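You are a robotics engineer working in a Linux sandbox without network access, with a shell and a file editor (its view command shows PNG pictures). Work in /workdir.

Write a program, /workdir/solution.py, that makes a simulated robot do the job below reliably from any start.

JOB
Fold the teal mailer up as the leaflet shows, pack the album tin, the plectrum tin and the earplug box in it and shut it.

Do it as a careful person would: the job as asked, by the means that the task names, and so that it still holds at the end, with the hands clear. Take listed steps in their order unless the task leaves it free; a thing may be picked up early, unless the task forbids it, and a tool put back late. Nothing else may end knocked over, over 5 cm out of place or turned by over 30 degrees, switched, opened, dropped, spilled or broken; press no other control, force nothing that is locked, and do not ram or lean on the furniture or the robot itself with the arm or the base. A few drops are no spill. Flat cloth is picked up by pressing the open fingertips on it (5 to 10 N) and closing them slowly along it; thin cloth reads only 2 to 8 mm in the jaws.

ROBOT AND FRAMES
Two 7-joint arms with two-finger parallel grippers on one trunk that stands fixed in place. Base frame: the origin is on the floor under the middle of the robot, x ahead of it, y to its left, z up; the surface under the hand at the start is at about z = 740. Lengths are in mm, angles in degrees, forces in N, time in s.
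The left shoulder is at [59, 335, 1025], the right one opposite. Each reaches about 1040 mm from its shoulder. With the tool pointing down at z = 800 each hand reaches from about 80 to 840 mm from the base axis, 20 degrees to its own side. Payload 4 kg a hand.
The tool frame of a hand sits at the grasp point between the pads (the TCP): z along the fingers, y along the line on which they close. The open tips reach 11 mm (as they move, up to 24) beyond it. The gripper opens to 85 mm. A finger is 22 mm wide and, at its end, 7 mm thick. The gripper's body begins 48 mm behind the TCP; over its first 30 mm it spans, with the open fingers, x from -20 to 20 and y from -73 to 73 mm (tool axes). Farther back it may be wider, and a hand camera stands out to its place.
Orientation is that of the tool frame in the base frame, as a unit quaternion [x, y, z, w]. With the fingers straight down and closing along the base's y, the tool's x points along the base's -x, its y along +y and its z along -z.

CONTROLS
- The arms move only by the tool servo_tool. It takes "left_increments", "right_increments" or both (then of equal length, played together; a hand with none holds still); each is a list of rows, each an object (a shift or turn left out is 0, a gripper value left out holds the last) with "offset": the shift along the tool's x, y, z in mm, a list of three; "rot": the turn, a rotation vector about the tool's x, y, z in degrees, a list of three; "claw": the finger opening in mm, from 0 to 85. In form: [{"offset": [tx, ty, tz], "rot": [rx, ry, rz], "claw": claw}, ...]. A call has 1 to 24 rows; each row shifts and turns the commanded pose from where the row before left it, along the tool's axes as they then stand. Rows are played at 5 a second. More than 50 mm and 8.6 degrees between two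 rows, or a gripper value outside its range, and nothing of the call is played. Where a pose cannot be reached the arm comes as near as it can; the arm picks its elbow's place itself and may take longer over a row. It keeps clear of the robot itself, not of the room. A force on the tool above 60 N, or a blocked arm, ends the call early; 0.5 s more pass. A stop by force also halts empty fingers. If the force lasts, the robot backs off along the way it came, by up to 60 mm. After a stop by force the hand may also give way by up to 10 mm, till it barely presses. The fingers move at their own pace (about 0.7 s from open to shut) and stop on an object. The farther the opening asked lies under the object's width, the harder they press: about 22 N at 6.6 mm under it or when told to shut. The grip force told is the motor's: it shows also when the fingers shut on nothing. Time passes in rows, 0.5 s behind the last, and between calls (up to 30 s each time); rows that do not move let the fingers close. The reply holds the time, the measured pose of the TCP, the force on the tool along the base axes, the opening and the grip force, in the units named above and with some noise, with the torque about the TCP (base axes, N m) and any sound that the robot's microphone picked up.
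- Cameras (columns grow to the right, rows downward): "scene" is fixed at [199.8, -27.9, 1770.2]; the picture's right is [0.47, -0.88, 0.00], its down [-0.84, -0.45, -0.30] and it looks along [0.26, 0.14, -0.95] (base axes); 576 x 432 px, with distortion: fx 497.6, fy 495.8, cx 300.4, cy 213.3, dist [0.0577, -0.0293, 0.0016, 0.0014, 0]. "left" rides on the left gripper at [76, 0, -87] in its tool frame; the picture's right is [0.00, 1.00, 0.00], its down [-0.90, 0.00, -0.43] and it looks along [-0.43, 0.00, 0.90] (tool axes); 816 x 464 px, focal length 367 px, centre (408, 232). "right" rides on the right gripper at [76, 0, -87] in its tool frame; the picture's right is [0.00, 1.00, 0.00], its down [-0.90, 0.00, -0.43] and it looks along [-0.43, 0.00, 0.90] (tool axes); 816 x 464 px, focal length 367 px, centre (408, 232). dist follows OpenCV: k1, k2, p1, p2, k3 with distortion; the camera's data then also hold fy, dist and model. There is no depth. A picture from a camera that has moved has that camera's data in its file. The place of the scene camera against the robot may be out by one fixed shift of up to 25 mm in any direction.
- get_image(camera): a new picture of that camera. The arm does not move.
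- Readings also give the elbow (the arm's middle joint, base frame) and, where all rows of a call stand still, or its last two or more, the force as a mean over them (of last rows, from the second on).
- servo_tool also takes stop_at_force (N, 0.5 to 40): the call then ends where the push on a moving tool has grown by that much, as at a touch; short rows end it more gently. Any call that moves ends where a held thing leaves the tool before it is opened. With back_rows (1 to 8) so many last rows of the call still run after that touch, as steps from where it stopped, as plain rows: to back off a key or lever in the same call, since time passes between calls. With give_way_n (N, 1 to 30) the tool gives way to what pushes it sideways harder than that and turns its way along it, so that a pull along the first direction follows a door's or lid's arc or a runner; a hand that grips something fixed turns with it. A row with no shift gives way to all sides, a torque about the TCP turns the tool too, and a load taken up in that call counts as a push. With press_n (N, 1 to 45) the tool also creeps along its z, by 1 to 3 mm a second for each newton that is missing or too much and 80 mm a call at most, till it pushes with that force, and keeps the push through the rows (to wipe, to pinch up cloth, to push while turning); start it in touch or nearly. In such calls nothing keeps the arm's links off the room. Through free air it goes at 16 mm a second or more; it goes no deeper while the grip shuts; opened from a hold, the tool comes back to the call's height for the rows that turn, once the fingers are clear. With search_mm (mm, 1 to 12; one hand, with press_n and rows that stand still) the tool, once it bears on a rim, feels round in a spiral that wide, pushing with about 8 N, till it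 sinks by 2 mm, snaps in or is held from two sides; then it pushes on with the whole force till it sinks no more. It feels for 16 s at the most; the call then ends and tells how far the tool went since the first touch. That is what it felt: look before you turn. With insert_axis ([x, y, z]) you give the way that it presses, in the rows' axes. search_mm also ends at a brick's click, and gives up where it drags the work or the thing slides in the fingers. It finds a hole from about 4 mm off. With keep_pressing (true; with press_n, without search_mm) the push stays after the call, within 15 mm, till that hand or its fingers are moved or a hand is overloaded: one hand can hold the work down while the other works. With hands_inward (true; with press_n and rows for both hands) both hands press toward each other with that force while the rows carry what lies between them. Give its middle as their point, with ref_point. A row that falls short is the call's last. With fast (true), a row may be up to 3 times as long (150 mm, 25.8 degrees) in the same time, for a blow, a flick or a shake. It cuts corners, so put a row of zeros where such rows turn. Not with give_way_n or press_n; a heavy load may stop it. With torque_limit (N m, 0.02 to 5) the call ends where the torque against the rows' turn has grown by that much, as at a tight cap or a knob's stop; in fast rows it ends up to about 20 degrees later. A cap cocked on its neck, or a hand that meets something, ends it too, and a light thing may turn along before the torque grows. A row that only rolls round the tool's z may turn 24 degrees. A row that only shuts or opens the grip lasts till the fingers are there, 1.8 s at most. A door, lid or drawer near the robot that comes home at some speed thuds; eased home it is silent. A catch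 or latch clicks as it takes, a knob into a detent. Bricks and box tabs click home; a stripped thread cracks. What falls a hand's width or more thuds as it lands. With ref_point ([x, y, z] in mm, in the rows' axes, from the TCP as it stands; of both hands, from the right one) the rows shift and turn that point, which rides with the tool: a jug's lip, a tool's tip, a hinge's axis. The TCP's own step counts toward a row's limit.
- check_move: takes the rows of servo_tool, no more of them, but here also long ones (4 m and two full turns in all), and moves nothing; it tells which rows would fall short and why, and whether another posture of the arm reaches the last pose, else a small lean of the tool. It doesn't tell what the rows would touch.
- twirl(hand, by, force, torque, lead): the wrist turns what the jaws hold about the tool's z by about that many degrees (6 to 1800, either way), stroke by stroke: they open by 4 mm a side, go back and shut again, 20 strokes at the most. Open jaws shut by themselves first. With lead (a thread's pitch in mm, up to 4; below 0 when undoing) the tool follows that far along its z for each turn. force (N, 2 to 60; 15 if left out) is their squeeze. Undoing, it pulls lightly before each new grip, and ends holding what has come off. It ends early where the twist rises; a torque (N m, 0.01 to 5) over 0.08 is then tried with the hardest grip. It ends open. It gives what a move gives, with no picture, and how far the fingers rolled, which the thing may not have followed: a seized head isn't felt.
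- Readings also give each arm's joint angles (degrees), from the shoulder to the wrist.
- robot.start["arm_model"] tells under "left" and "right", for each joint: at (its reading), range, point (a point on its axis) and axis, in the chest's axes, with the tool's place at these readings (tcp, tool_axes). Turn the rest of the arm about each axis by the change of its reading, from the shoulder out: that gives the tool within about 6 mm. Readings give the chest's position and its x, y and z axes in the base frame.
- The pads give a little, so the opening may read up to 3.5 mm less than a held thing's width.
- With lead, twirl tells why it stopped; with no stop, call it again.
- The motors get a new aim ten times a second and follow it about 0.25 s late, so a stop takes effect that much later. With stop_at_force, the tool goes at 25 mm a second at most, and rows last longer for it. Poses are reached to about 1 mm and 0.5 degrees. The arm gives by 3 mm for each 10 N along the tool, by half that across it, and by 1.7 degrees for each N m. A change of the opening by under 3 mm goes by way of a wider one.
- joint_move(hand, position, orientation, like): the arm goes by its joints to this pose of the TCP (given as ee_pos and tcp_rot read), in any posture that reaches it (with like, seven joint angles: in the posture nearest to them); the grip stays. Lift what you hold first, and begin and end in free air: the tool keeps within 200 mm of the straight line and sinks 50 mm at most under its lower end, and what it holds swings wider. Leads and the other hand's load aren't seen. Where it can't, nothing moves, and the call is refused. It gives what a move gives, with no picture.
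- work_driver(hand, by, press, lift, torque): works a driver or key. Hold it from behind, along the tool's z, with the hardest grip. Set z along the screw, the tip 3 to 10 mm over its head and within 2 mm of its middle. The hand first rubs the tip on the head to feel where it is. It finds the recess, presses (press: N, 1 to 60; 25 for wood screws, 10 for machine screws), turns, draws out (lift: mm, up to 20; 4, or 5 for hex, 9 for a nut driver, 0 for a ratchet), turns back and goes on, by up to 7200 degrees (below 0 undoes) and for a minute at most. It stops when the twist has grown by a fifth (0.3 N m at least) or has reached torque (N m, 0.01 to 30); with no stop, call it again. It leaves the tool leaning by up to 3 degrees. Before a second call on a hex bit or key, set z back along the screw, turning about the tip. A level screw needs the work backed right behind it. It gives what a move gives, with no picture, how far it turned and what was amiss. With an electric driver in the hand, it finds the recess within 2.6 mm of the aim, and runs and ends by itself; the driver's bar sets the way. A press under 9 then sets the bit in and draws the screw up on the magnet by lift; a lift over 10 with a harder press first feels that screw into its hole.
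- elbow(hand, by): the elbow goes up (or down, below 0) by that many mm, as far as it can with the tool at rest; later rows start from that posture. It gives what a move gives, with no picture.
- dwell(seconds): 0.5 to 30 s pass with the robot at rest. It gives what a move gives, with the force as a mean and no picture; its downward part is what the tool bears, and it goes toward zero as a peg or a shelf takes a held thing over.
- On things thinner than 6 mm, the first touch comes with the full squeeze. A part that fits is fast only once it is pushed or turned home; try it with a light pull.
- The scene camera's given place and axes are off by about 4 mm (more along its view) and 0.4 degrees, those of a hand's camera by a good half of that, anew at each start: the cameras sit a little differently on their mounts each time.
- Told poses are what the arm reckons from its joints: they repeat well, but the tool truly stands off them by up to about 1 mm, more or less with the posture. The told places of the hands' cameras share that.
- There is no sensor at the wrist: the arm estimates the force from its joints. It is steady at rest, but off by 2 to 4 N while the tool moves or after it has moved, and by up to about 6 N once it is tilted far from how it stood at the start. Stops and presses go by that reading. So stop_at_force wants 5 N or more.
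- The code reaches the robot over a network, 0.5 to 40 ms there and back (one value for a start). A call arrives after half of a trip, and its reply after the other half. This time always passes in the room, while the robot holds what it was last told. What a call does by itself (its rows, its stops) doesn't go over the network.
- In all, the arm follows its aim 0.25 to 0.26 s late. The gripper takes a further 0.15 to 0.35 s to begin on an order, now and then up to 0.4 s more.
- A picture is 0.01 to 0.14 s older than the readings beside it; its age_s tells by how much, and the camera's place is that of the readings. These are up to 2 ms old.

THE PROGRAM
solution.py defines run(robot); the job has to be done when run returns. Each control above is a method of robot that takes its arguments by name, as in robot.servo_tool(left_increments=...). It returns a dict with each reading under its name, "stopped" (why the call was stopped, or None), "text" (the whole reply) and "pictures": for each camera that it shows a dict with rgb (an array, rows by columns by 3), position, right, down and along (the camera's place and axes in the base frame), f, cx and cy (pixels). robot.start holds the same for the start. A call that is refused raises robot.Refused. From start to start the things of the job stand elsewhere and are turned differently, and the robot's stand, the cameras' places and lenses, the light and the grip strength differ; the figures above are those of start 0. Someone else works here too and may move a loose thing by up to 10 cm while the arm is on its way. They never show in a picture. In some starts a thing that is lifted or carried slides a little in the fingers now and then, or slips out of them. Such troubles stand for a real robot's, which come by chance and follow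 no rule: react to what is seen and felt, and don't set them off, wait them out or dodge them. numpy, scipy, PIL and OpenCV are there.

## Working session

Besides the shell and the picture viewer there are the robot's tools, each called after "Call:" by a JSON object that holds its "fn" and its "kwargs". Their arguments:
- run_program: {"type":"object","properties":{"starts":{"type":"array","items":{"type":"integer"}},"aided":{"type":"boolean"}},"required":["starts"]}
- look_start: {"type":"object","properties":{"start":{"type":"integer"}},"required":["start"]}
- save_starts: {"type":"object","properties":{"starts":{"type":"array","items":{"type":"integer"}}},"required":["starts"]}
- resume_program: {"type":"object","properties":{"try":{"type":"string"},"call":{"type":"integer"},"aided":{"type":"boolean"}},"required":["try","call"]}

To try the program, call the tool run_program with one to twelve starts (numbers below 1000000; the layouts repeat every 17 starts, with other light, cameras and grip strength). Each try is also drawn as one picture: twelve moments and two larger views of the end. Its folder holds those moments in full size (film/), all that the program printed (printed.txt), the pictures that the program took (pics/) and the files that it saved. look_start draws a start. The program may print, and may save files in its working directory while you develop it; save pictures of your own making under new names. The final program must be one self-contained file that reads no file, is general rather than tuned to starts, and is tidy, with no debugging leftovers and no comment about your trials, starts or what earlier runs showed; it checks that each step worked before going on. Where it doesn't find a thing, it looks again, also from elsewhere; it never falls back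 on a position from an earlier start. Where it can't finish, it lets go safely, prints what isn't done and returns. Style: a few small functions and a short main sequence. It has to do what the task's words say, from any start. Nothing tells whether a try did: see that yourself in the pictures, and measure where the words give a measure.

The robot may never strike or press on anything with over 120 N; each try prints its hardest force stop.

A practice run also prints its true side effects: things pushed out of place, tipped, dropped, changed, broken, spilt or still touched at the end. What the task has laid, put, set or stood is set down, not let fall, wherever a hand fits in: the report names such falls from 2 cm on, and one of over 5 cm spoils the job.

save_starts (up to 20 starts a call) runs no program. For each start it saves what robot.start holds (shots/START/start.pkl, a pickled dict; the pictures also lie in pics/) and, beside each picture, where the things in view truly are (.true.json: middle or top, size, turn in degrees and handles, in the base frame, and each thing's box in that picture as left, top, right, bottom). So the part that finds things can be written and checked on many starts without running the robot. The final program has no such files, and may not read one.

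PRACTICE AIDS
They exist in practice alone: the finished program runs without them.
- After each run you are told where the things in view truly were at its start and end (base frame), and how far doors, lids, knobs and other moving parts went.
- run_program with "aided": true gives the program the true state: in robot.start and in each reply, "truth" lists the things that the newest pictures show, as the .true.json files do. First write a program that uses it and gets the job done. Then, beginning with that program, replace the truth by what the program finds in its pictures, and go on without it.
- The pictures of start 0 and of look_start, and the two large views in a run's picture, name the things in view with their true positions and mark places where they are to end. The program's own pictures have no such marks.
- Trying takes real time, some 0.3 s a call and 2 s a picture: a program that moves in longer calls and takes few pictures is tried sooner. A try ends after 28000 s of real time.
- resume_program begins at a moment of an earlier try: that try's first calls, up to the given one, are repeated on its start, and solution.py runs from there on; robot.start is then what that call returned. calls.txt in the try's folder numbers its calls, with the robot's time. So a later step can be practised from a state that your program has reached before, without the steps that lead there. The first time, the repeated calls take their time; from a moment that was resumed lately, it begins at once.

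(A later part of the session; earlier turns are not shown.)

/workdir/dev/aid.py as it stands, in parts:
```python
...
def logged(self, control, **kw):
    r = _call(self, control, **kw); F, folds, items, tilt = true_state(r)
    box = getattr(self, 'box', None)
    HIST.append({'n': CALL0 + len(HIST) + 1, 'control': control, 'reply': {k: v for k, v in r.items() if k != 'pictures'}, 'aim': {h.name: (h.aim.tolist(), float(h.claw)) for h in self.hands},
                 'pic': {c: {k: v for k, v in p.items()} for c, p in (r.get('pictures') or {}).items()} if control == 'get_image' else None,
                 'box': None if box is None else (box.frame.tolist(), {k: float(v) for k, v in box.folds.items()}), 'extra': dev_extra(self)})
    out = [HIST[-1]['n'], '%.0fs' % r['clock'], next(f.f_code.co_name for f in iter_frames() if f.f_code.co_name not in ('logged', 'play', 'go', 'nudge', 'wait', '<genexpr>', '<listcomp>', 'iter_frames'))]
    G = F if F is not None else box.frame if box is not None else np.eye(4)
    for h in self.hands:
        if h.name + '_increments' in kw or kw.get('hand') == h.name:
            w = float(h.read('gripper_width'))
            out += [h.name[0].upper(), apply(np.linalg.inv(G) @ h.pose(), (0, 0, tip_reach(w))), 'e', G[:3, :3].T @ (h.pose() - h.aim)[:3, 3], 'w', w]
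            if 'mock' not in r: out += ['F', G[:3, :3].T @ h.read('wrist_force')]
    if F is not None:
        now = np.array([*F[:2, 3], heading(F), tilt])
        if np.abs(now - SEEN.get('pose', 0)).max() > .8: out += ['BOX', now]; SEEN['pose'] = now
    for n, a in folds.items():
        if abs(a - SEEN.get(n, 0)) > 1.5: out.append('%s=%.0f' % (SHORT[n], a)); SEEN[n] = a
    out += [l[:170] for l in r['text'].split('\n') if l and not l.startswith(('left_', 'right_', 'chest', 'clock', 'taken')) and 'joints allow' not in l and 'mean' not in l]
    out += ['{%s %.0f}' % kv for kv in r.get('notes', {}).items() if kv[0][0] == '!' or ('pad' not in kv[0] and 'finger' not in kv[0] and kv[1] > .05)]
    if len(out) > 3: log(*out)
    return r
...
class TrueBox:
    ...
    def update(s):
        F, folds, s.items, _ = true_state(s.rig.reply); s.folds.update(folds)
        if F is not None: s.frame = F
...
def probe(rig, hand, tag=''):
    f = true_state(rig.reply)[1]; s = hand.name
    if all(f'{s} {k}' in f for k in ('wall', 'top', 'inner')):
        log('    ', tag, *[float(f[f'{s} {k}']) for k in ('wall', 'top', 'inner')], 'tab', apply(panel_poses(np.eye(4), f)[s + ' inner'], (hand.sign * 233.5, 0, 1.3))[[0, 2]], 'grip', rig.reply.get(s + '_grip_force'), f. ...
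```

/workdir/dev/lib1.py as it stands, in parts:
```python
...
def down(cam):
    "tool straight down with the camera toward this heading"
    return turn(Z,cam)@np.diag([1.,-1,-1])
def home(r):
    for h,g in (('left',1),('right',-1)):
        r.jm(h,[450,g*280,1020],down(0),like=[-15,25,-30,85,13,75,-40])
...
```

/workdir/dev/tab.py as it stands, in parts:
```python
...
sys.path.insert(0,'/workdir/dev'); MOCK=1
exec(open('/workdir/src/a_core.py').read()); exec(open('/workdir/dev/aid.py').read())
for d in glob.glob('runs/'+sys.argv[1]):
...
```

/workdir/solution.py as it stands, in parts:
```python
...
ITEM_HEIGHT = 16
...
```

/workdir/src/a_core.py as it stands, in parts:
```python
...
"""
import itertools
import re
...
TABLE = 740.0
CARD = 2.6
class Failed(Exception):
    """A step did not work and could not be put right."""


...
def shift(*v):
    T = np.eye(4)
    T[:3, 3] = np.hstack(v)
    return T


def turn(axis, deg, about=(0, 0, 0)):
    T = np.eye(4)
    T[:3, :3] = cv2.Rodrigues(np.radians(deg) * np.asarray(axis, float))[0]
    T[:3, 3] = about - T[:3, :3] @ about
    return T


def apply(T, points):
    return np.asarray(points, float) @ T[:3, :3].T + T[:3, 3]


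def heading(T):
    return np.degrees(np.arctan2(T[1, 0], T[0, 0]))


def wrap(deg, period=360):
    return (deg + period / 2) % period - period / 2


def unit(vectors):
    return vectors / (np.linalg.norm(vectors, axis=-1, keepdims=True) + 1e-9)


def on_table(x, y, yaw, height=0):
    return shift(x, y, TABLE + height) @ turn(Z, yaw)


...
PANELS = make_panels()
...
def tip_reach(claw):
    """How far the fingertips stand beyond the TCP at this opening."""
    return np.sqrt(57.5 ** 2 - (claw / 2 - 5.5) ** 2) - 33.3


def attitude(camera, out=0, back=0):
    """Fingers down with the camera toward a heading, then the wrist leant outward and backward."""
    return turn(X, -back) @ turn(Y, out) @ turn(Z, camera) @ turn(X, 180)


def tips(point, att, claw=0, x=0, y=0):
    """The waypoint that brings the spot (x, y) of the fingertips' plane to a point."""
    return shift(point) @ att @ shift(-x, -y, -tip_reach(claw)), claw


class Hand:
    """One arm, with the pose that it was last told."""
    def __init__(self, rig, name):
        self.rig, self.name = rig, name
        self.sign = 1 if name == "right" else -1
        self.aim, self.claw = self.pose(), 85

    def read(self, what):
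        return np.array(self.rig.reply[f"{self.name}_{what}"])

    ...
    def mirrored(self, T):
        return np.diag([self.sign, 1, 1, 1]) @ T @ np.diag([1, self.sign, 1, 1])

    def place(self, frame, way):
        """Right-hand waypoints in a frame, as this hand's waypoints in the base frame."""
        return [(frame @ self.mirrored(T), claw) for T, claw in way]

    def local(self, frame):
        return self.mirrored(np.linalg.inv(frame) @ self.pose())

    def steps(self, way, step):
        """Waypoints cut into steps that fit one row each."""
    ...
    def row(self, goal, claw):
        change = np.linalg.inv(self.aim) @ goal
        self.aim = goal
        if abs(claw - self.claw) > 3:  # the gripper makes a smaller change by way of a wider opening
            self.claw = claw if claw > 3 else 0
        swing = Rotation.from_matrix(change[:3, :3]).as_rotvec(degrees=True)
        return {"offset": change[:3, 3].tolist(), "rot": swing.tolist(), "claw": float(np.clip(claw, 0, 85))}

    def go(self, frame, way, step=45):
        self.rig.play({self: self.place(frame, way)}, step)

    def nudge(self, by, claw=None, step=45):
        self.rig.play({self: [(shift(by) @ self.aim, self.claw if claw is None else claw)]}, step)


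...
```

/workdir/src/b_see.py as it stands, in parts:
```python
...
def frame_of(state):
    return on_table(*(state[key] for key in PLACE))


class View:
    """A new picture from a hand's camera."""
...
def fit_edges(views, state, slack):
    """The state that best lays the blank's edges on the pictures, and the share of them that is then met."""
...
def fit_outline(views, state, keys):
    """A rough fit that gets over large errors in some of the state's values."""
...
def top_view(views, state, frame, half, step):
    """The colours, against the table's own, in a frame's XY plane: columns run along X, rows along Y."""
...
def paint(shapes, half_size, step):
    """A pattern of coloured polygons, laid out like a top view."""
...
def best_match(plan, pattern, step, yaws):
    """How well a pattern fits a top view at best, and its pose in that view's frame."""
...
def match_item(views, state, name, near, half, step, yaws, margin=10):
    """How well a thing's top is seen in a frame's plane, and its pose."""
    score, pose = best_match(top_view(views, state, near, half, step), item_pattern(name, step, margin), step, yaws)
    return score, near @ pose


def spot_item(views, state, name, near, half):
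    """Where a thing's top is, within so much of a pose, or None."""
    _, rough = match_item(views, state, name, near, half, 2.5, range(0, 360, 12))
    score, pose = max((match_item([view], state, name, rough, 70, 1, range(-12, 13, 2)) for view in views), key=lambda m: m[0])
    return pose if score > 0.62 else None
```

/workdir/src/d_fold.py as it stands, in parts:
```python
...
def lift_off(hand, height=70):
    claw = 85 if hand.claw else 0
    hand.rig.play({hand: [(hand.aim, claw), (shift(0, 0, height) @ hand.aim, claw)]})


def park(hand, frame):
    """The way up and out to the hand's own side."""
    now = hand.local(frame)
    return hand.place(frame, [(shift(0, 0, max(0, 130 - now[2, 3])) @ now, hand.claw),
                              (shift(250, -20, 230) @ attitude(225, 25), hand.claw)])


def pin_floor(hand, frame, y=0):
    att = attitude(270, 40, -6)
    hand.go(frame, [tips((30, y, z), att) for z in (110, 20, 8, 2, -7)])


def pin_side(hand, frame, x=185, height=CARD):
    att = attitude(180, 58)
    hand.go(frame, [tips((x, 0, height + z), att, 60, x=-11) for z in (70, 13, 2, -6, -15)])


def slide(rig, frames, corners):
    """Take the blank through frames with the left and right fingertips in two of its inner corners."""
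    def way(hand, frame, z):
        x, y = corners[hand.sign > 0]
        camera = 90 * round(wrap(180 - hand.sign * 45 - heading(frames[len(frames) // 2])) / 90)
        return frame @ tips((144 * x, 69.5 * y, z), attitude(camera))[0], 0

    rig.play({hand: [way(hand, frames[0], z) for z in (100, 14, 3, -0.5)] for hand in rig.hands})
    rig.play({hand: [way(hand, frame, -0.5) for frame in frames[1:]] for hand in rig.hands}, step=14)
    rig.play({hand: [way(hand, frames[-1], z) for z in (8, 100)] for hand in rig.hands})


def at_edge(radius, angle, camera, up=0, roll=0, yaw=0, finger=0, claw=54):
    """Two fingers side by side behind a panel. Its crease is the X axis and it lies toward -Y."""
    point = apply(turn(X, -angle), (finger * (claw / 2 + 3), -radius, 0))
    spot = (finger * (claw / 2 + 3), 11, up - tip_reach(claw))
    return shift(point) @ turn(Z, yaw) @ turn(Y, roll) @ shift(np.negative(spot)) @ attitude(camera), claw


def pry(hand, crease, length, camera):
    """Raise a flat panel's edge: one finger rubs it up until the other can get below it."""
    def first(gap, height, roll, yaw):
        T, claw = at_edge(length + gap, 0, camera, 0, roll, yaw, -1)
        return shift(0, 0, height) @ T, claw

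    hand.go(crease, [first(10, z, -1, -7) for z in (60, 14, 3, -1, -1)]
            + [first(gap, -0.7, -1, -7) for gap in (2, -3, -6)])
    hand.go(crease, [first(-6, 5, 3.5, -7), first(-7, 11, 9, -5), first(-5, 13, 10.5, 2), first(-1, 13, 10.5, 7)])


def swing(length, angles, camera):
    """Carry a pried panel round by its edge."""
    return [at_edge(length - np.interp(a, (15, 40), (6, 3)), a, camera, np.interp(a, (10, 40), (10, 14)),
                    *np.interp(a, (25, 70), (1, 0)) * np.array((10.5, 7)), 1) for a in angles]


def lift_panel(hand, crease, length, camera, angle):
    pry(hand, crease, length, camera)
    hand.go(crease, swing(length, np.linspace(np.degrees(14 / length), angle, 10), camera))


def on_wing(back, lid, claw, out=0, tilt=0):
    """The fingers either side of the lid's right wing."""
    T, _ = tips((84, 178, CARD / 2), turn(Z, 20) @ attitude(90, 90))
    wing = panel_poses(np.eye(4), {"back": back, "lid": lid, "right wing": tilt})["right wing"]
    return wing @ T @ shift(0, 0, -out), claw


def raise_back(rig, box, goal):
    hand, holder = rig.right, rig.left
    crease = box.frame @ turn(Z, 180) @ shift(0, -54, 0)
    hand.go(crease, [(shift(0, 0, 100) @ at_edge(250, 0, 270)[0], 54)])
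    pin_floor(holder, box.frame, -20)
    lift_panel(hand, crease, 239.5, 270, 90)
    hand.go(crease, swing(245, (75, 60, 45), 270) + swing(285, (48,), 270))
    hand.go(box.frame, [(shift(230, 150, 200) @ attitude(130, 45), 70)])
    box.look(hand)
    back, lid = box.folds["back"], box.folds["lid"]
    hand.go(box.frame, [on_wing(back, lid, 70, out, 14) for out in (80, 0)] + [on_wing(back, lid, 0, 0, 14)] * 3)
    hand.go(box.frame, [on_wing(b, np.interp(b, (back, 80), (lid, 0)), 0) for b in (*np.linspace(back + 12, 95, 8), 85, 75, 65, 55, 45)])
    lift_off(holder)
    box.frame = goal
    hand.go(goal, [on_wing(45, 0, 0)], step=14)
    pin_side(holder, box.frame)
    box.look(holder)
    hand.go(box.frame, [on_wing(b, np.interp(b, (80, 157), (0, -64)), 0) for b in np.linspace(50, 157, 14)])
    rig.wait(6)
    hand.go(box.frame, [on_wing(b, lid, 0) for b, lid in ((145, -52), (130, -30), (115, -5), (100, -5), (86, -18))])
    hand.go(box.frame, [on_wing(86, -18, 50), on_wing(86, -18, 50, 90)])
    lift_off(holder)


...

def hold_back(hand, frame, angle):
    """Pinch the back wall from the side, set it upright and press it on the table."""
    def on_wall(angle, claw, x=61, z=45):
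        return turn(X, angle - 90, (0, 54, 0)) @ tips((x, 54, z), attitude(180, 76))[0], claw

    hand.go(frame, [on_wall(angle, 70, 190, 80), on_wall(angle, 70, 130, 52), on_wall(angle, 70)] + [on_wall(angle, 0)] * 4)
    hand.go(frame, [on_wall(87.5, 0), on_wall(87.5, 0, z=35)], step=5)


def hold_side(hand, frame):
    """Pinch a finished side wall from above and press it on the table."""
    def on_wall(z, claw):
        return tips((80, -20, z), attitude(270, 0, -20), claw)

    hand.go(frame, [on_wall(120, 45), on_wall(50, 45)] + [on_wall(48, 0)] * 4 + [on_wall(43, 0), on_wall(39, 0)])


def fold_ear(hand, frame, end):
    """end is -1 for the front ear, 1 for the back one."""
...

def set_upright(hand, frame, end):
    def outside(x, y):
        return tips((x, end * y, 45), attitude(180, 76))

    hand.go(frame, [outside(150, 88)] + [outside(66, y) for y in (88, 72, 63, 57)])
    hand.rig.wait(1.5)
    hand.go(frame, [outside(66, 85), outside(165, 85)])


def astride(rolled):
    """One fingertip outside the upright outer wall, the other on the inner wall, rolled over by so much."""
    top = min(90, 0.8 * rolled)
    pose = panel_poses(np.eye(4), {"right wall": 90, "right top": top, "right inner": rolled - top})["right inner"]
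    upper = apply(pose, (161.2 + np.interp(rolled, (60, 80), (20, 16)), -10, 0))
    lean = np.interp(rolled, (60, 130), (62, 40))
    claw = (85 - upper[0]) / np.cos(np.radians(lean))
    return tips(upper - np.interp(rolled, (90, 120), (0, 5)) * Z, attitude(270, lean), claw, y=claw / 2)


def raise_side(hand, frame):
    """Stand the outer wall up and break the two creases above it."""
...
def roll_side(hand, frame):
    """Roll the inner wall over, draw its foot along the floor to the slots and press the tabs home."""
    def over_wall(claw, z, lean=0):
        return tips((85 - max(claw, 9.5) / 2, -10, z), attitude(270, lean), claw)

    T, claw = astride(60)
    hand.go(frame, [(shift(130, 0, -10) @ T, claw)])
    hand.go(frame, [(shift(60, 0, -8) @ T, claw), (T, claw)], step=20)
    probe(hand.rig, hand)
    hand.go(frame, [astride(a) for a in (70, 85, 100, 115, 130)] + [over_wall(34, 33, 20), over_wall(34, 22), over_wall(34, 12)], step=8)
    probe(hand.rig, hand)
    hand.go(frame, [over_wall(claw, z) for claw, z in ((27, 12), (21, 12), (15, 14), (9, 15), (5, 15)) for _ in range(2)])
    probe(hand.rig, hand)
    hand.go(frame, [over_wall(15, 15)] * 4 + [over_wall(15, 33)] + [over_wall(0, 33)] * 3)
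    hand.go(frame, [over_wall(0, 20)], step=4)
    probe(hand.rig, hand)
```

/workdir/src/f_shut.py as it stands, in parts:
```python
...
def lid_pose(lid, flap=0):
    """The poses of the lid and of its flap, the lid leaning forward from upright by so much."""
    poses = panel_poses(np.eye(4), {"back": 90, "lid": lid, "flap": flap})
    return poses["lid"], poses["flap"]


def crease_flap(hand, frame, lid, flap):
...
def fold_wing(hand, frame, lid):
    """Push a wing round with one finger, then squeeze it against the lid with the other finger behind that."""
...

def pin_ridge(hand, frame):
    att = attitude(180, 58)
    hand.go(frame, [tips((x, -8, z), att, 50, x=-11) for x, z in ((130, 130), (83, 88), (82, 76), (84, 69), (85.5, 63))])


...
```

View /tmp/a.png

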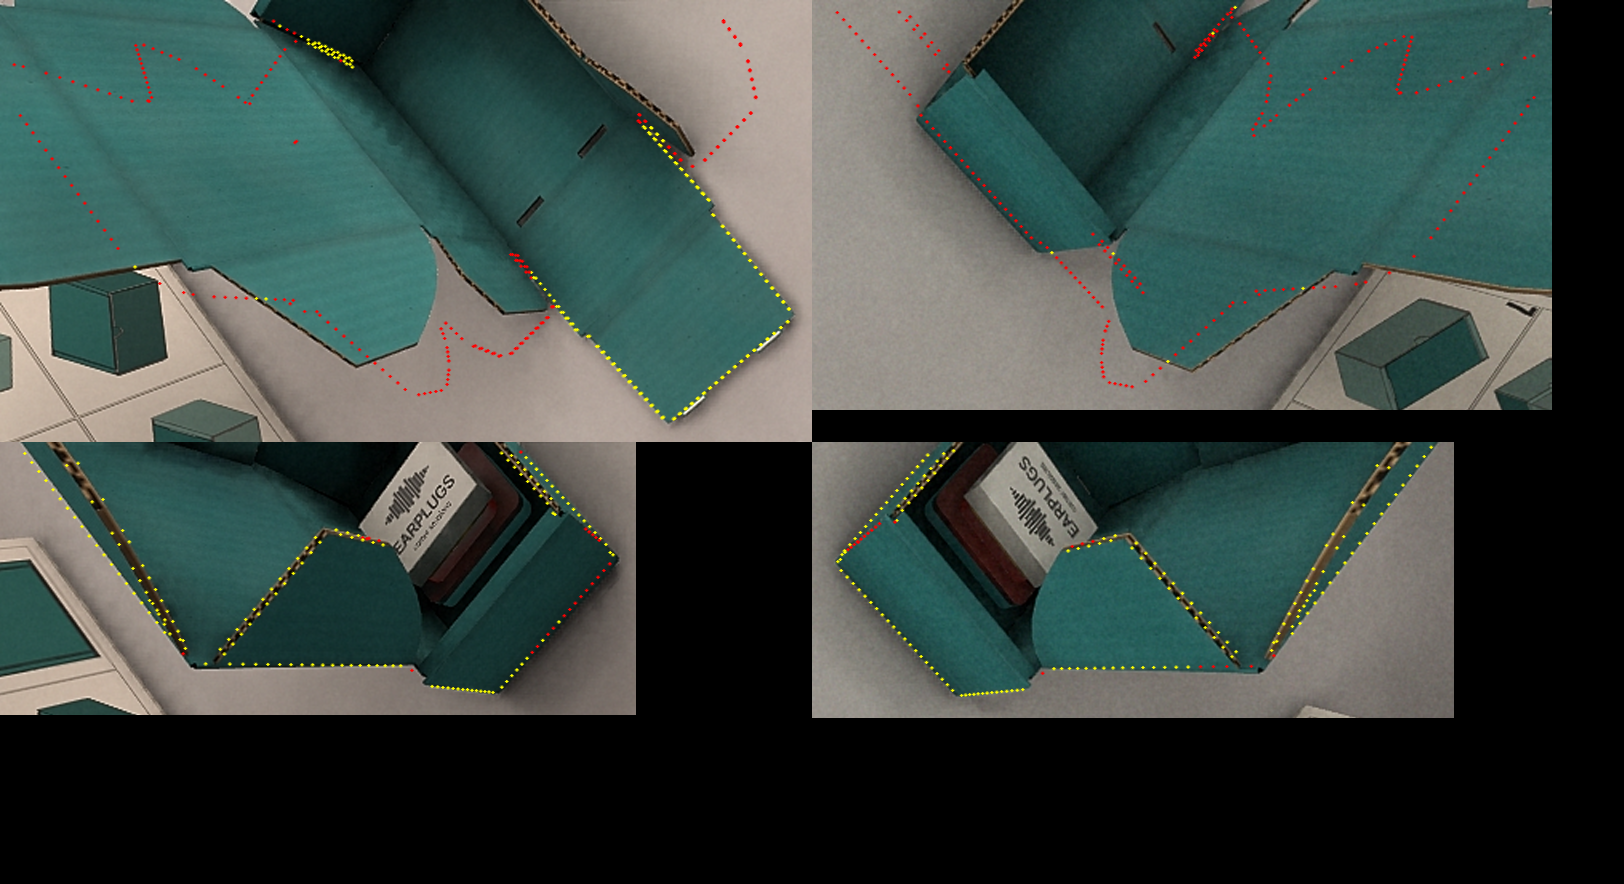

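```bash
cd /workdir && python3 - <<'E'
s=open('src/a_core.py').read()
s=s[:s.index("    def nudge(self")]+'''    def draw_back(self, claw=50, far=130):
        """Stop pressing, open and come away along the fingers."""
        rest = self.pose()
        self.rig.play({self: [(rest, self.claw)] + [(rest, claw)] * 4 + [(rest @ shift(0, 0, -far), claw)]})


class Rig:
    """The robot and its latest readings."""

    def __init__(self, robot):
        self.robot, self.reply, self.clicks = robot, robot.start, 0
        self.left, self.right = self.hands = Hand(self, "left"), Hand(self, "right")
        self.left.other, self.right.other = self.right, self.left

    def call(self, control, **arguments):
        try:
            self.reply = {**self.reply, **getattr(self.robot, control)(**arguments)}
        except self.robot.Refused as refusal:
            self.resync()
            raise Failed(str(refusal)) from refusal
        self.clicks += self.reply["text"].count("click")
        return self.reply

    def wait(self, seconds):
        self.call("dwell", seconds=seconds)

    def resync(self):
        for hand in self.hands:
            hand.aim = hand.pose()

    def play(self, ways, step=45, **guard):
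        """Move one hand or both through waypoints in the base frame. With stop_at_force, tell whether they touched."""
        steps = {hand: hand.steps(way, step) for hand, way in ways.items()}
        count = max(map(len, steps.values()))
        for first in range(0, count, 24):
            rows = {f"{hand.name}_increments": [hand.row(*poses[min(i, len(poses) - 1)])
                                                for i in range(first, min(first + 24, count))]
                    for hand, poses in steps.items()}
            reply = self.call("servo_tool", **rows, **guard)
            if "left the tool" in (reply["stopped"] or ""):  # also told where the fingers only let go of card
                done = first + int(re.search(r"\\d+|$", reply["stopped"])[0] or 1) - 1
                rest = {hand: steps.get(hand, [])[done:] or [(hand.aim, hand.claw)] for hand in self.hands}
                self.resync()
                return self.play(rest, step, **guard)
            if reply["stopped"] or "out of reach" in reply["text"]:
                self.resync()
                if guard and reply["stopped"]:
                    return True
                raise Failed(reply["stopped"] or "a pose was out of reach")
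        return False

    def view(self, hand):
        return View(hand.name, self.call("get_image", camera=hand.name)["pictures"][hand.name])

    def views(self, poses):
        """Take the open hands up and over to these poses, and a picture with each."""
        def way(hand, goal):
            return [(shift(0, 0, max(0, TABLE + 130 - hand.aim[2, 3])) @ hand.aim, hand.claw), (goal, 85), (goal, 85)]

        ways = {hand: way(hand, goal) for hand, goal in poses.items() if hand.claw < 80 or distance(hand.aim, goal) > 25}
        if ways:
            self.play(ways)
        return [self.view(hand) for hand in poses]

    def get_ready(self):
        """Bring both arms into the posture that all moves begin from."""
        for hand in self.hands:
            goal = shift(460, -260 * hand.sign, 1050) @ attitude(180)
            self.call("joint_move", hand=hand.name, position=goal[:3, 3].tolist(), like=[-10, 25, -38, 82, 15, 78, 150],
                      orientation=Rotation.from_matrix(goal[:3, :3]).as_quat().tolist())
            hand.aim = goal

    def let_go(self):
        for hand in self.hands:
            if hand.pose()[2, 3] < TABLE + 260:
                with contextlib.suppress(Failed):
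                    hand.draw_back(min(85, hand.read("gripper_width") + 30), 90)
                    self.play({hand: [(shift(0, -60 * hand.sign, TABLE + 300 - hand.aim[2, 3]) @ hand.aim, hand.claw)]})
'''
s=s.replace('import itertools','import contextlib\nimport itertools')
s=s.replace('''    def local(self, frame):
        return self.mirrored(np.linalg.inv(frame) @ self.pose())

''','')
s=s.replace('''    def go(self, frame, way, step=45):
        self.rig.play({self: self.place(frame, way)}, step)''','''    def go(self, frame, way, step=45, **guard):
        return self.rig.play({self: self.place(frame, way)}, step, **guard)''')
s=s.replace('''def on_table(''','''def distance(A, B):
    return np.linalg.norm(A[:3, 3] - B[:3, 3])


def on_table(''')
s=s.replace('''    """A step did not work and could not be put right."""
''','''    """A step did not work."""


def check(good, trouble):
    if not good:
        raise Failed(trouble)
''')
s=s.replace('''        self.sign = 1 if name == "right" else -1
''','''        self.sign = 1 if name == "right" else -1
        self.shoulder = np.array([59, -335 * self.sign])
''')
open('src/a_core.py','w').write(s)
E
cat > src/c_know.py <<'E'


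# ---------------------------------------------------------------- what is where

class Mailer:
    """The mailer as it was last seen."""

    def __init__(self, rig):
        self.rig, self.state = rig, dict.fromkeys([*PLACE, *FOLDS, *MOUNTS], 0.0)

    def __getitem__(self, key):
        return self.state[key]

    @property
    def frame(self):
        return frame_of(self.state)

    @property
    def lid(self):
        """How far the lid leans forward from upright."""
        return self["back"] + self["lid"] - 90

    def locked(self, side):
        return self[f"{side} wall"] > 80 and self[f"{side} top"] + self[f"{side} inner"] > 160

    def views(self, hands):
        lookout = shift(272, 0, 288) @ attitude(180, 57)
        return self.rig.views({hand: on_table(max(self["x"] - 125, 340), self["y"], -90) @ hand.mirrored(lookout) for hand in hands})

    def find(self, views):
        """Find the flat blank, and by it the errors of the cameras' mounts."""
        around = on_table(500, 0, 0, CARD)
        pattern = paint([(np.subtract(panel[3], (0, 85)), (-0.9, -0.2, -0.2)) for panel in PANELS.values()], (240, 220), 8)
        _, pose = best_match(top_view(views, self.state, around, 680, 8), pattern, 8, range(0, 360, 4))
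        pose = around @ pose @ shift(0, -85, 0)
        self.state.update(x=pose[0, 3], y=pose[1, 3], yaw=heading(pose))
        self.state, met = fit_edges(views, self.state, {**dict.fromkeys(PLACE, 30), **MOUNTS})
        if met > 0.5:
            self.state.update(dict.fromkeys(MOUNTS, 0))
            self.state, met = fit_edges(views + self.views(self.rig.hands), self.state, {**dict.fromkeys(PLACE, 30), **MOUNTS})
        return met > 0.5

    def look(self, hand=None, expect=()):
        """Look with one hand or both. expect gives the likely angles of the folds that were just worked."""
        views, expect = self.views([hand] if hand else self.rig.hands), dict(expect)
        slack = {**dict.fromkeys(PLACE, 20), **dict.fromkeys(FOLDS, 4), **dict.fromkeys(expect, 10)}
        likely, fits = {**self.state, **expect}, []
        for guess, loose in ((likely, [*expect]), (likely, PLACE), (self.state, PLACE), (self.state, FOLDS + PLACE)):
            fits.append(fit_edges(views, fit_outline(views, guess, loose), slack))
            if fits[-1][1] > 0.68:
                break
        state, met = max(fits, key=lambda fit: fit[1])
        check(met > 0.4, "the mailer cannot be made out")
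        self.state = state


def search(rig):
    """More and more pictures of the table, taken from one place after another."""
    views = []
    for x, y, lean in ((430, 240, 20), (560, 240, -8), (520, 460, 8), (420, 160, 0)):
        lookout = shift(y, 0, 330) @ attitude(270, 0, lean)
        views += rig.views({hand: on_table(x, 0, -90) @ hand.mirrored(lookout) for hand in rig.hands})
        if len(views) > 2:
            yield views


def last_border(strip, places):
    """The last of the places, one for each row of a strip of a top view, at which the colour changes all across."""
    change = np.linalg.norm(np.median(strip[4:] - strip[:-4], axis=1), axis=1)
    borders = places[2:-2][change > max(0.2, 0.4 * change.max())]
    return borders[-1] - 6 if len(borders) else places[0]


class Table:
    """The table's front and right edges, the things still to pack, and what else stands on it."""

    def __init__(self, box):
        self.box, self.items, self.packed = box, {}, []
        self.front = self.right = self.clutter = None

    def survey(self):
        for views in search(self.box.rig):
            if self.front is None and self.box.find(views):
                self.measure(views)
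            if self.front is not None and self.find_items(views):
                return
        raise Failed("not everything was found on the table")

    def measure(self, views):
        plan = top_view(views, self.box.state, on_table(500, 0, 0), 800, 4)
        ys = np.arange(-800, 801, 4)
        xs = ys + 500
        near, aside = (xs > 175) & (xs < 460), (ys > -640) & (ys < -160)
        self.front = last_border(plan[(ys > -280) & (ys < 600)][:, near].swapaxes(0, 1), xs[near])
        self.right = last_border(plan[aside][:, (xs > self.front + 20) & (xs < self.front + 440)], ys[aside])
        rows, columns = np.nonzero(cv2.erode(np.uint8(np.ptp(plan, axis=2) > 0.55), np.ones((3, 3)))[::3, ::3])
        coloured = np.column_stack([xs[::3][columns], ys[::3][rows]])
        self.clutter = coloured[(off_blank(coloured, self.box.frame) > 15) & (coloured > (self.front + 20, self.right + 20)).all(1)]

    def find_items(self, views):
        for name in (name for name in ITEMS if name not in self.packed):
            pose = spot_item(views, self.box.state, name, on_table(540, 50, 0, ITEM_HEIGHT), 700)
            if pose is None:
                return False
            self.items[name] = pose
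            self.clutter = self.clutter[np.linalg.norm(self.clutter - pose[:2, 3], axis=1) > 75]
        return True

    def places(self):
        """Where the blank is to lie so that the far end of its lid is in reach, and where it is then folded."""
        y = self.right + 400
        far = self.clutter[abs(self.clutter[:, 1] - y) < 160, 0].min(initial=1000)
        x = max(min(self.front + 125, 392, far - 385), self.front + 35, 315)
        y = max(min(y, np.sqrt(max(712 ** 2 - (x + 256) ** 2, 0)) - 335), self.right + 245, -120)
        return on_table(x, y, -90), on_table(max(480, self.front + 165), np.clip(self.right + 400, 0, 100), -90)


# ---------------------------------------------------------------- making room

HULL = ConvexHull(np.vstack([panel[3] for panel in PANELS.values()]))
NOOKS = np.array([(144, 69.5, 0), (144, -69.5, 0), (-144, -69.5, 0), (-144, 69.5, 0)])  # between ears and side walls


def off_blank(points, frame):
    """About how far points of the table lie outside the flat blank."""
    return ((points - frame[:2, 3]) @ frame[:2, :2] @ HULL.equations[:, :2].T + HULL.equations[:, 2]).max(-1)


def route(start, goal, table):
    """Frames that take the flat blank from start to goal, with the fingertips on the table and in reach."""
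    frames, sweep = [start], wrap(heading(goal) - heading(start))
    for part in np.linspace(0, 1, 25)[1:-1]:
        x, y = start[:2, 3] + part * (goal[:2, 3] - start[:2, 3])
        spin = turn(Z, heading(start) + part * sweep)
        nook, low = apply(spin, NOOKS)[:, 0].max(), (HULL.points @ spin[:2, :2].T).min(0)
        best = max(table.front + 14 + nook, 180 - low[0], goal[0, 3]), max(y, table.right + 10 - low[1])
        ease = min(1, abs(sweep) * min(part, 1 - part) / 25)
        frames.append(on_table(x + ease * (best[0] - x), y + ease * (best[1] - y), heading(spin)))
    return frames + [goal]


def make_room(table, frames):
    """Move aside the things that lie on the blank's way, near the places of work or almost out of reach."""
    def room(points, hand):
        zones = [(frame, 62) for frame in frames] + [(frame, 85) for frame in table.places()]
        reach = np.linalg.norm(points - hand.shoulder, axis=-1)
        return np.min([off_blank(points, frame) - margin for frame, margin in zones] + [660 - reach], axis=0)

    spots = np.mgrid[max(table.front + 60, 310):720:10, table.right + 45:700:10].reshape(2, -1).T
    for name, pose in list(table.items.items()):
        hand = hand_for(table.box.rig, pose)
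        if room(pose[:2, 3], hand) < 0:
            others = np.vstack([table.clutter, *(T[:2, 3] for other, T in table.items.items() if other != name), (0, 0)])
            lack = np.maximum(18 - room(spots, hand), 0) + np.maximum(120 - cdist(spots, others).min(1), 0)
            spot = spots[np.argmin(40 * lack + np.linalg.norm(spots - pose[:2, 3], axis=1))]
            move_item(table, name, on_table(*spot, 180, ITEM_HEIGHT))


def slide(rig, frames):
    """Take the flat blank through frames with a hand's fingertips in each of two opposite nooks."""
    middle = frames[len(frames) // 2]
    nook = NOOKS[apply(middle, NOOKS)[:, 1].argmin()]

    def way(hand, frame, z):
        camera = 90 * round(wrap(hand.sign * 120 - heading(middle)) / 90)
        return frame @ tips(hand.sign * nook + z * Z, attitude(camera))[0], 0

    rig.play({hand: [way(hand, frames[0], z) for z in (100, 14, 3, -0.5)] for hand in rig.hands})
    rig.play({hand: [way(hand, frame, -0.5) for frame in frames[1:]] for hand in rig.hands}, step=14)
    rig.play({hand: [way(hand, frames[-1], z) for z in (8, 100)] for hand in rig.hands})


def lay_out(box, table):
    goal, _ = table.places()
    for _ in range(5):
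        frames, sweep = route(box.frame, goal, table), abs(wrap(box["yaw"] + 90))
        make_room(table, frames)
        if sweep < 4 and distance(box.frame, goal) < 9:
            return
        box.look()
        slide(box.rig, route(box.frame, goal, table)[:13 if sweep > 95 else None])
        end = frames[12 if sweep > 95 else -1]
        box.look(expect={"x": end[0, 3], "y": end[1, 3], "yaw": heading(end)})
    raise Failed("the blank does not follow the fingers")
E
cat > src/e_pack.py <<'E'


# ---------------------------------------------------------------- moving and packing the things

def hand_for(rig, pose):
    return rig.left if pose[1, 3] > 0 else rig.right


def over_item(hand, top, width, height, lean):
    """The hand so far above its grasp of a thing. It leans to its camera, or to its shoulder if it has to stretch."""
    if not 25 < hand.sign * heading(top) % 360 <= 205:
        top = top @ turn(Z, 180)
    homeward = (hand.shoulder - top[:2, 3]) @ top[:2, :2]
    stretch = np.linalg.norm(homeward) - np.sqrt(718 ** 2 - (height + 40) ** 2)
    out, back = unit(homeward) * stretch / 5.3 if stretch > 0 else (lean, 0)
    return top @ tips((0, 0, height + 3 + abs(back) / 2.6 + abs(out) / 15 - ITEM_HEIGHT), attitude(0, out, back), width)[0]


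def holds(hand, name):
    return abs(hand.read("gripper_width") - ITEMS[name][1]) < 3


def pick(table, name, lean):
    """Look at a thing from close by and lift it. Gives the hand, and the pose of the thing's top in its frame."""
    rig, width = table.box.rig, ITEMS[name][1]
    for _ in range(5):
        top = table.items[name]
        hand = hand_for(rig, top)
        views = rig.views({hand: over_item(hand, top, width, 170, 0)})
        top = spot_item(views, table.box.state, name, top, 220)
        if top is None:
            table.survey()
            continue
        table.items[name], wide = top, min(85, width + 26)
        above, near, grasp = (over_item(hand, top, width, height, lean) for height in (70, 22, 0))
        rig.play({hand: [(above, wide), (near, wide)]})
        rig.play({hand: [(grasp, wide - 6)]}, stop_at_force=10)
        if distance(hand.pose(), grasp) < 7:
            rig.play({hand: [(grasp, claw) for claw in (width + 8, width, width - 6.5, width - 6.5, width - 6.5)]})
        if holds(hand, name):
            rig.play({hand: [(shift(0, 0, 8) @ grasp, hand.claw), (above, hand.claw)]}, step=25)
        if holds(hand, name):
            pitch = np.degrees(np.arctan2(-grasp[2, 0], -grasp[2, 2]))
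            return hand, np.linalg.inv(tips((0, 0, apply(grasp, tip_reach(width) * Z)[2] - top[2, 3]), attitude(0, pitch), width)[0])
        hand.draw_back(85, 40)
    raise Failed(f"the {name} cannot be picked up")


def put(hand, name, grasp, start):
    """Lower a held thing from so high, and let go if it gets down."""
    rig, wide = hand.rig, ITEMS[name][1] + 8
    rig.play({hand: [(shift(0, 0, start) @ grasp, hand.claw)]}, step=30)
    rig.play({hand: [(shift(0, 0, -1) @ grasp, hand.claw)]}, stop_at_force=9)
    if not holds(hand, name) or distance(hand.pose(), grasp) > 20:
        return False
    rig.play({hand: [(shift(0, 0, z) @ hand.aim, wide) for z in (0, 0, 0, 0, 5, start + 20)]}, step=25)
    return True


def move_item(table, name, top):
    rig = table.box.rig
    rig.play({hand: [(shift(440, -330 * hand.sign, 1050) @ attitude(180), 85)] for hand in rig.hands})
    hand, grip = pick(table, name, 0)
    check(put(hand, name, top @ np.linalg.inv(grip), 50), f"the {name} was not set down")
    table.items[name] = top


def seen_grip(hand, state, name, grip):
    """How a held thing now sits in the fingers, in which it may have slid or turned."""
    view, pose = hand.rig.view(hand), hand.pose()
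    fits = []
    for pitch in range(-24, 25, 4):
        turned = turn(Y, pitch, (0, 0, 15)) @ grip
        score, top = match_item([view], state, name, pose @ turned, 75, 0.75, (0, 180), margin=-3)
        fits.append((score - abs(pitch) / 400, turned @ shift((np.linalg.inv(pose @ turned) @ top)[0, 3], 0, 0)))
    score, seen = max(fits, key=lambda fit: fit[0])
    return seen if score > 0.5 else grip


def pack(box, table, name):
    rig = box.rig
    box.look()
    hand, grip = pick(table, name, 8)
    origin, beside = hand.aim, hand.place(box.frame, [(shift(210, -10, 140) @ attitude(270), hand.claw)])
    rig.play({hand: beside}, step=30)
    top = box.frame @ shift(0, 2, CARD + ITEM_HEIGHT * (len(table.packed) + 1)) @ turn(Z, -90)
    start = TABLE + 108 - top[2, 3]
    if holds(hand, name):
        rig.play({hand: [(shift(0, 0, start) @ top @ np.linalg.inv(grip), hand.claw)]}, step=30)
    check(holds(hand, name), f"the {name} slipped out of the fingers")
    if not put(hand, name, top @ np.linalg.inv(seen_grip(hand, box.state, name, grip)), start):
        rig.play({hand: [(shift(0, 0, start) @ top @ np.linalg.inv(grip), hand.claw), *beside]}, step=30)
        put(hand, name, shift(0, 0, -70) @ origin, 70)
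        raise Failed(f"the {name} did not go in")
    table.packed.append(name)
    del table.items[name]
    rig.play({hand: [(beside[0][0], hand.claw)]})
E
python3 - <<'E'
s=open('/workdir/src/d_fold.py').read()
def cut(s,a,b): return s[:s.index(a)]+s[s.index(b):]
s=cut(s,'def park(','def pin_floor(')
s=cut(s,'def slide(','def at_edge(')
s=s.replace('''def pin_side(hand, frame, x=185, height=CARD):
    att = attitude(180, 58)
    hand.go(frame, [tips((x, 0, height + z), att, 60, x=-11) for z in (70, 13, 2, -6, -15)])''','''def pin_side(hand, frame):
    hand.go(frame, [tips((185, 0, CARD + z), attitude(180, 58), 60, x=-11) for z in (70, 13, 2, -6, -15)])''')
s=s.replace('''def pin_floor(hand, frame, y=0):
    att = attitude(270, 40, -6)
    hand.go(frame, [tips((30, y, z), att) for z in (110, 20, 8, 2, -7)])''','''def pin_floor(hand, frame, y):
    hand.go(frame, [tips((30, y, z), attitude(270, 40, -6)) for z in (110, 20, 8, 2, -7)])''')
s=s.replace('''    hand.go(crease, [first(-6, 5, 3.5, -7),''','''    give = (hand.aim - hand.pose())[:3, 3] @ crease[:3, 1]
    hand.go(crease @ shift(0, np.clip(6 - give, -2, 3), 0),
            [first(-6, -0.7, -1, -7), first(-6, 5, 3.5, -7),''')
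a=s.index('def raise_back('); b=s.index('def hold_back(')
s=s[:a]+'''def lift_lid(box, table):
    """Swing the lid and back wall up once, so that they stay off the table."""
    hand, holder = box.rig.right, box.rig.left
    crease = box.frame @ turn(Z, 180) @ shift(0, -54, 0)
    hand.go(crease, [(shift(0, 0, 100) @ at_edge(235, 0, 270)[0], 54)])
    pin_floor(holder, box.frame, np.clip(table.front + 25 - box["x"], -20, 0))
    lift_panel(hand, crease, 239.5, 270, 90)
    hand.go(crease, swing(245, (75, 60, 45), 270) + swing(285, (48,), 270))
    hand.go(box.frame, [(shift(230, 150, 240) @ attitude(130, 45), 70)])
    box.look(hand, {"back": 42})
    check(box["back"] > 25, "the lid did not come up")


def raise_back(box, table):
    """Take the lid by a wing, draw the blank to where it is folded and bend the back wall well past upright."""
    rig, hand, holder = box.rig, box.rig.right, box.rig.left
    if box["back"] < 25:
        lay_out(box, table)
        lift_lid(box, table)
    else:
        pin_side(holder, box.frame)
    back, lid, goal = box["back"], box["lid"], table.places()[1]
    hand.go(box.frame, [on_wing(back, lid, 70, out, 14) for out in (150, 80, 0)] + [on_wing(back, lid, 0, 0, 14)] * 3)
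    hand.go(box.frame, [on_wing(back + (95 - back) * part, lid * (1 - part), 0) for part in np.linspace(0.2, 1, 8)]
            + [on_wing(angle, 0, 0) for angle in (85, 75, 65, 55, 45)])
    lift_off(holder)
    hand.go(goal, [on_wing(45, 0, 0)], step=14)
    box.look(holder, {"x": goal[0, 3], "y": goal[1, 3], "yaw": -90, "back": 45, "lid": 0})
    pin_side(holder, box.frame)
    hand.go(box.frame, [on_wing(b, np.interp(b, (80, 157), (0, -64)), 0) for b in np.linspace(50, 157, 14)])
    rig.wait(6)
    hand.go(box.frame, [on_wing(b, lid, 0) for b, lid in ((145, -52), (130, -30), (115, -5), (100, -5), (86, -18))])
    hand.go(box.frame, [on_wing(86, -18, 50)] * 3 + [on_wing(86, -18, 50, 130)])
    lift_off(holder)
    box.look(expect={"back": 82, "lid": -20, "left back ear": -12, "right back ear": -12})
    check(box["back"] > 74, "the back wall does not stay up")


def raise_front(box, table):
    rig, hand, holder = box.rig, box.rig.right, box.rig.left
    crease = box.frame @ shift(0, -54, 0)
    if box["front"] < 28:
        hand.go(crease, [(shift(0, 0, 100) @ at_edge(80, 0, 270)[0], 54)])
        pin_floor(holder, box.frame, 5)
        lift_panel(hand, crease, 70, 270, 70)
        hand.go(crease, swing(75, (50, 30), 270) + [at_edge(78, 10, 270)])
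        lift_off(holder, 110)
    else:
        hand.go(crease, [(shift(0, 0, z) @ at_edge(78, 10, 270)[0], 54) for z in (100, 0)])
    pin_side(holder, box.frame)
    hand.go(crease, [at_edge(56, angle, 270) for angle in (25, 40, 55, 70, 85, 100, 115, 128, 138, 146, 158)])
    rig.wait(6)
    hand.go(crease, [at_edge(56, angle, 270, claw=70) for angle in (158, 120, 100, 80, 60)] + [at_edge(120, 55, 270, claw=70)])
    lift_off(holder)
    box.look(expect={"front": 87, "left front ear": -12, "right front ear": -12})
    check(box["front"] > 79, "the front wall does not stay up")


'''+s[b:]
a=s.index('def set_upright('); b=s.index('def astride(')
s=s[:a]+'''def set_upright(box, hand, wall):
    """Nudge the front or back wall until its ear lies low enough for the side wall to roll over it."""
    def outside(x, push):
        if wall == "front":
            return tips((x - 20, push - 66.5, 56), attitude(270, 40))
        return tips((x, 63.5 - push, 45), attitude(180, 76))

    for push in (1.5, 4, 7):
        if box[wall] > 86.3:
            return
        hand.go(box.frame, [outside(150, -25)] + [outside(66, by) for by in (-25, -9, -3, push)])
        hand.rig.wait(1.5)
        hand.go(box.frame, [outside(66, -22), outside(165, -22)])
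        box.look(hand)


'''+s[b:]
s=s.replace("    probe(hand.rig, hand)\n","")
s+='''    hand.draw_back(30, 110)


def fold_side(box, table, side):
    hand = getattr(box.rig, side)
    if box.locked(side):
        return
    if box.locked(hand.other.name):
        hold_side(hand.other, box.frame)
    else:
        hold_back(hand.other, box.frame, box["back"])
    box.look(hand)
    if box[f"{side} wall"] < 20:
        for end, ear in ((-1, f"{side} front ear"), (1, f"{side} back ear")):
            if box[ear] < 75:
                fold_ear(hand, box.frame, end)
                box.look(hand, {ear: 86})
                check(box[ear] > 70, f"the {ear} does not stay folded")
        set_upright(box, hand, "back")
        raise_side(hand, box.frame)
        box.look(hand, {f"{side} wall": 48, f"{side} top": 52})
        check(box[f"{side} wall"] > 25, f"the {side} wall did not come up")
    set_upright(box, hand, "front")
    roll_side(hand, box.frame)
    hand.other.draw_back()
    box.look(expect={f"{side} wall": 90, f"{side} top": 82, f"{side} inner": 98})
    check(box.locked(side), f"the {side} wall's tabs are not in their slots")
'''
open('/workdir/src/d_fold.py','w').write(s)

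s=open('/workdir/src/f_shut.py').read()
s=s[:s.index('def pin_ridge(')]+'''def prepare_lid(box, table):
    """Fold the tuck flap and then both wings, with the other hand holding the box."""
    for hand in box.rig.hands:
        wing = f"{hand.name} wing"
        if box[wing] > 87:
            continue
        box.look()
        hold_side(hand.other, box.frame)
        box.look(hand)
        if box["flap"] < 35 and box[wing] < 25:
            crease_flap(hand, box.frame, box.lid, box["flap"])
            box.look(hand, {"flap": 57, "lid": -12})
            check(box["flap"] > 35, "the tuck flap does not stay folded")
        fold_wing(hand, box.frame, box.lid)
        hand.other.draw_back()
        box.look(expect={wing: 93})
        check(box[wing] > 85, f"the {wing} does not stay folded")


def over_corner(lid, flap, on_flap, on_lid):
    """One fingertip on the outside of the flap and the other behind the lid, each so far from the crease between them."""
    lid_T, flap_T = lid_pose(lid, flap)
    front = apply(flap_T, (0, 229.5 + on_flap, 0))
    _, back, up = apply(lid_T, (0, 229.5 - on_lid, 0)) - front
    claw = np.hypot(back, up)
    return tips(front, attitude(0, 0, -np.degrees(np.arctan2(up, back))), claw, y=claw / 2)


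def shut_lid(box, table):
    """Keep the flap bent under while the lid goes down, so that it passes inside the front wall, then press the lid home."""
    def behind_flap(angle, lean, up=0):
        return tips(apply(lid_pose(box.lid, angle)[1], (0, 229.5 + 44, 0)) + up * Z, attitude(0, 0, -lean), 66, y=33)

    def on_lid(lid, lean=0, far=48):
        return tips(apply(lid_pose(lid)[0], (0, 229.5 - far, 0)), attitude(0, 0, -lean), 76, y=-38)

    hand, frame, tilt = box.rig.right, box.frame, max(box.lid, 0)
    hand.go(frame, [(shift(150, 0, 290) @ attitude(camera), 66) for camera in (120, 10)])
    jammed = False
    if box.lid < 70:
        hand.go(frame, [behind_flap(box["flap"] - 15, tilt / 2, up) for up in (45, 0)])
        way = [behind_flap(angle, lean + tilt / 2) for angle, lean in ((70, -4), (90, -8), (106, -12))]
        lids = (-20, 20, 40, 50, 60, 66, 72)
        stages = ((108, 44, 16), (112, 44, 22), (115, 44, 30), (116, 42, 35), (116, 38, 41), (115, 31, 45), (111, 22, 48))
        for lid in (box.lid, box.lid, *(lid for lid in (0, *lids[1:]) if lid > box.lid)):
            way.append(over_corner(lid, *(np.interp(lid, lids, values) for values in zip(*stages))))
        jammed = hand.go(frame, way + [on_lid(73, 4)] * 2, step=10, stop_at_force=18)
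    else:
        hand.go(frame, [(shift(0, 0, 40) @ on_lid(70)[0], 76)])
    if not jammed:
        hand.go(frame, [on_lid(lid) for lid in (82, 88, 97)], step=10, stop_at_force=18)
        box.rig.wait(8)
    box.rig.play({hand: [(shift(0, 0, z) @ hand.aim, 76) for z in (4, 10, 30)]}, step=15)
    hand.go(frame, [(shift(x, 0, 280) @ attitude(camera), 76) for x, camera in ((0, 0), (150, 120))])
    box.look(expect={"lid": 88, "flap": 92})
    check(box.lid > 84 and box["flap"] > 80, "the lid does not stay shut")
'''
open('/workdir/src/f_shut.py','w').write(s)
E
cat > src/g_main.py <<'E'


# ---------------------------------------------------------------- the job

STEPS = [("fold the back wall up", raise_back),
         ("fold the front wall up", raise_front),
         ("fold the right side", fold_side, "right"),
         ("fold the left side", fold_side, "left"),
         *((f"pack the {name}", pack, name) for name in ITEMS),
         ("fold the tuck flap and the wings", prepare_lid),
         ("shut the lid", shut_lid)]


def take_stock(box, table):
    """Look everything over, as at the start and after a step that went wrong."""
    box.rig.get_ready()
    table.survey()
    box.look()
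    make_room(table, [box.frame])
    box.look()


def run(robot):
    rig = Rig(robot)
    box = Mailer(rig)
    table = Table(box)
    steps, failures = list(STEPS), 0
    while steps and failures < 4:
        what, step, *details = steps[0]
        try:
            if failures or table.front is None:
                take_stock(box, table)
            step(box, table, *details)
            steps, failures = steps[1:], 0
        except Failed as trouble:
            print(f"Could not {what}: {trouble}.")
            rig.let_go()
            failures += 1
    print("Not done: " + ", ".join(step[0] for step in steps) + "." if steps else "The mailer is folded, packed and shut.")
E
```

```text
(no output)
```

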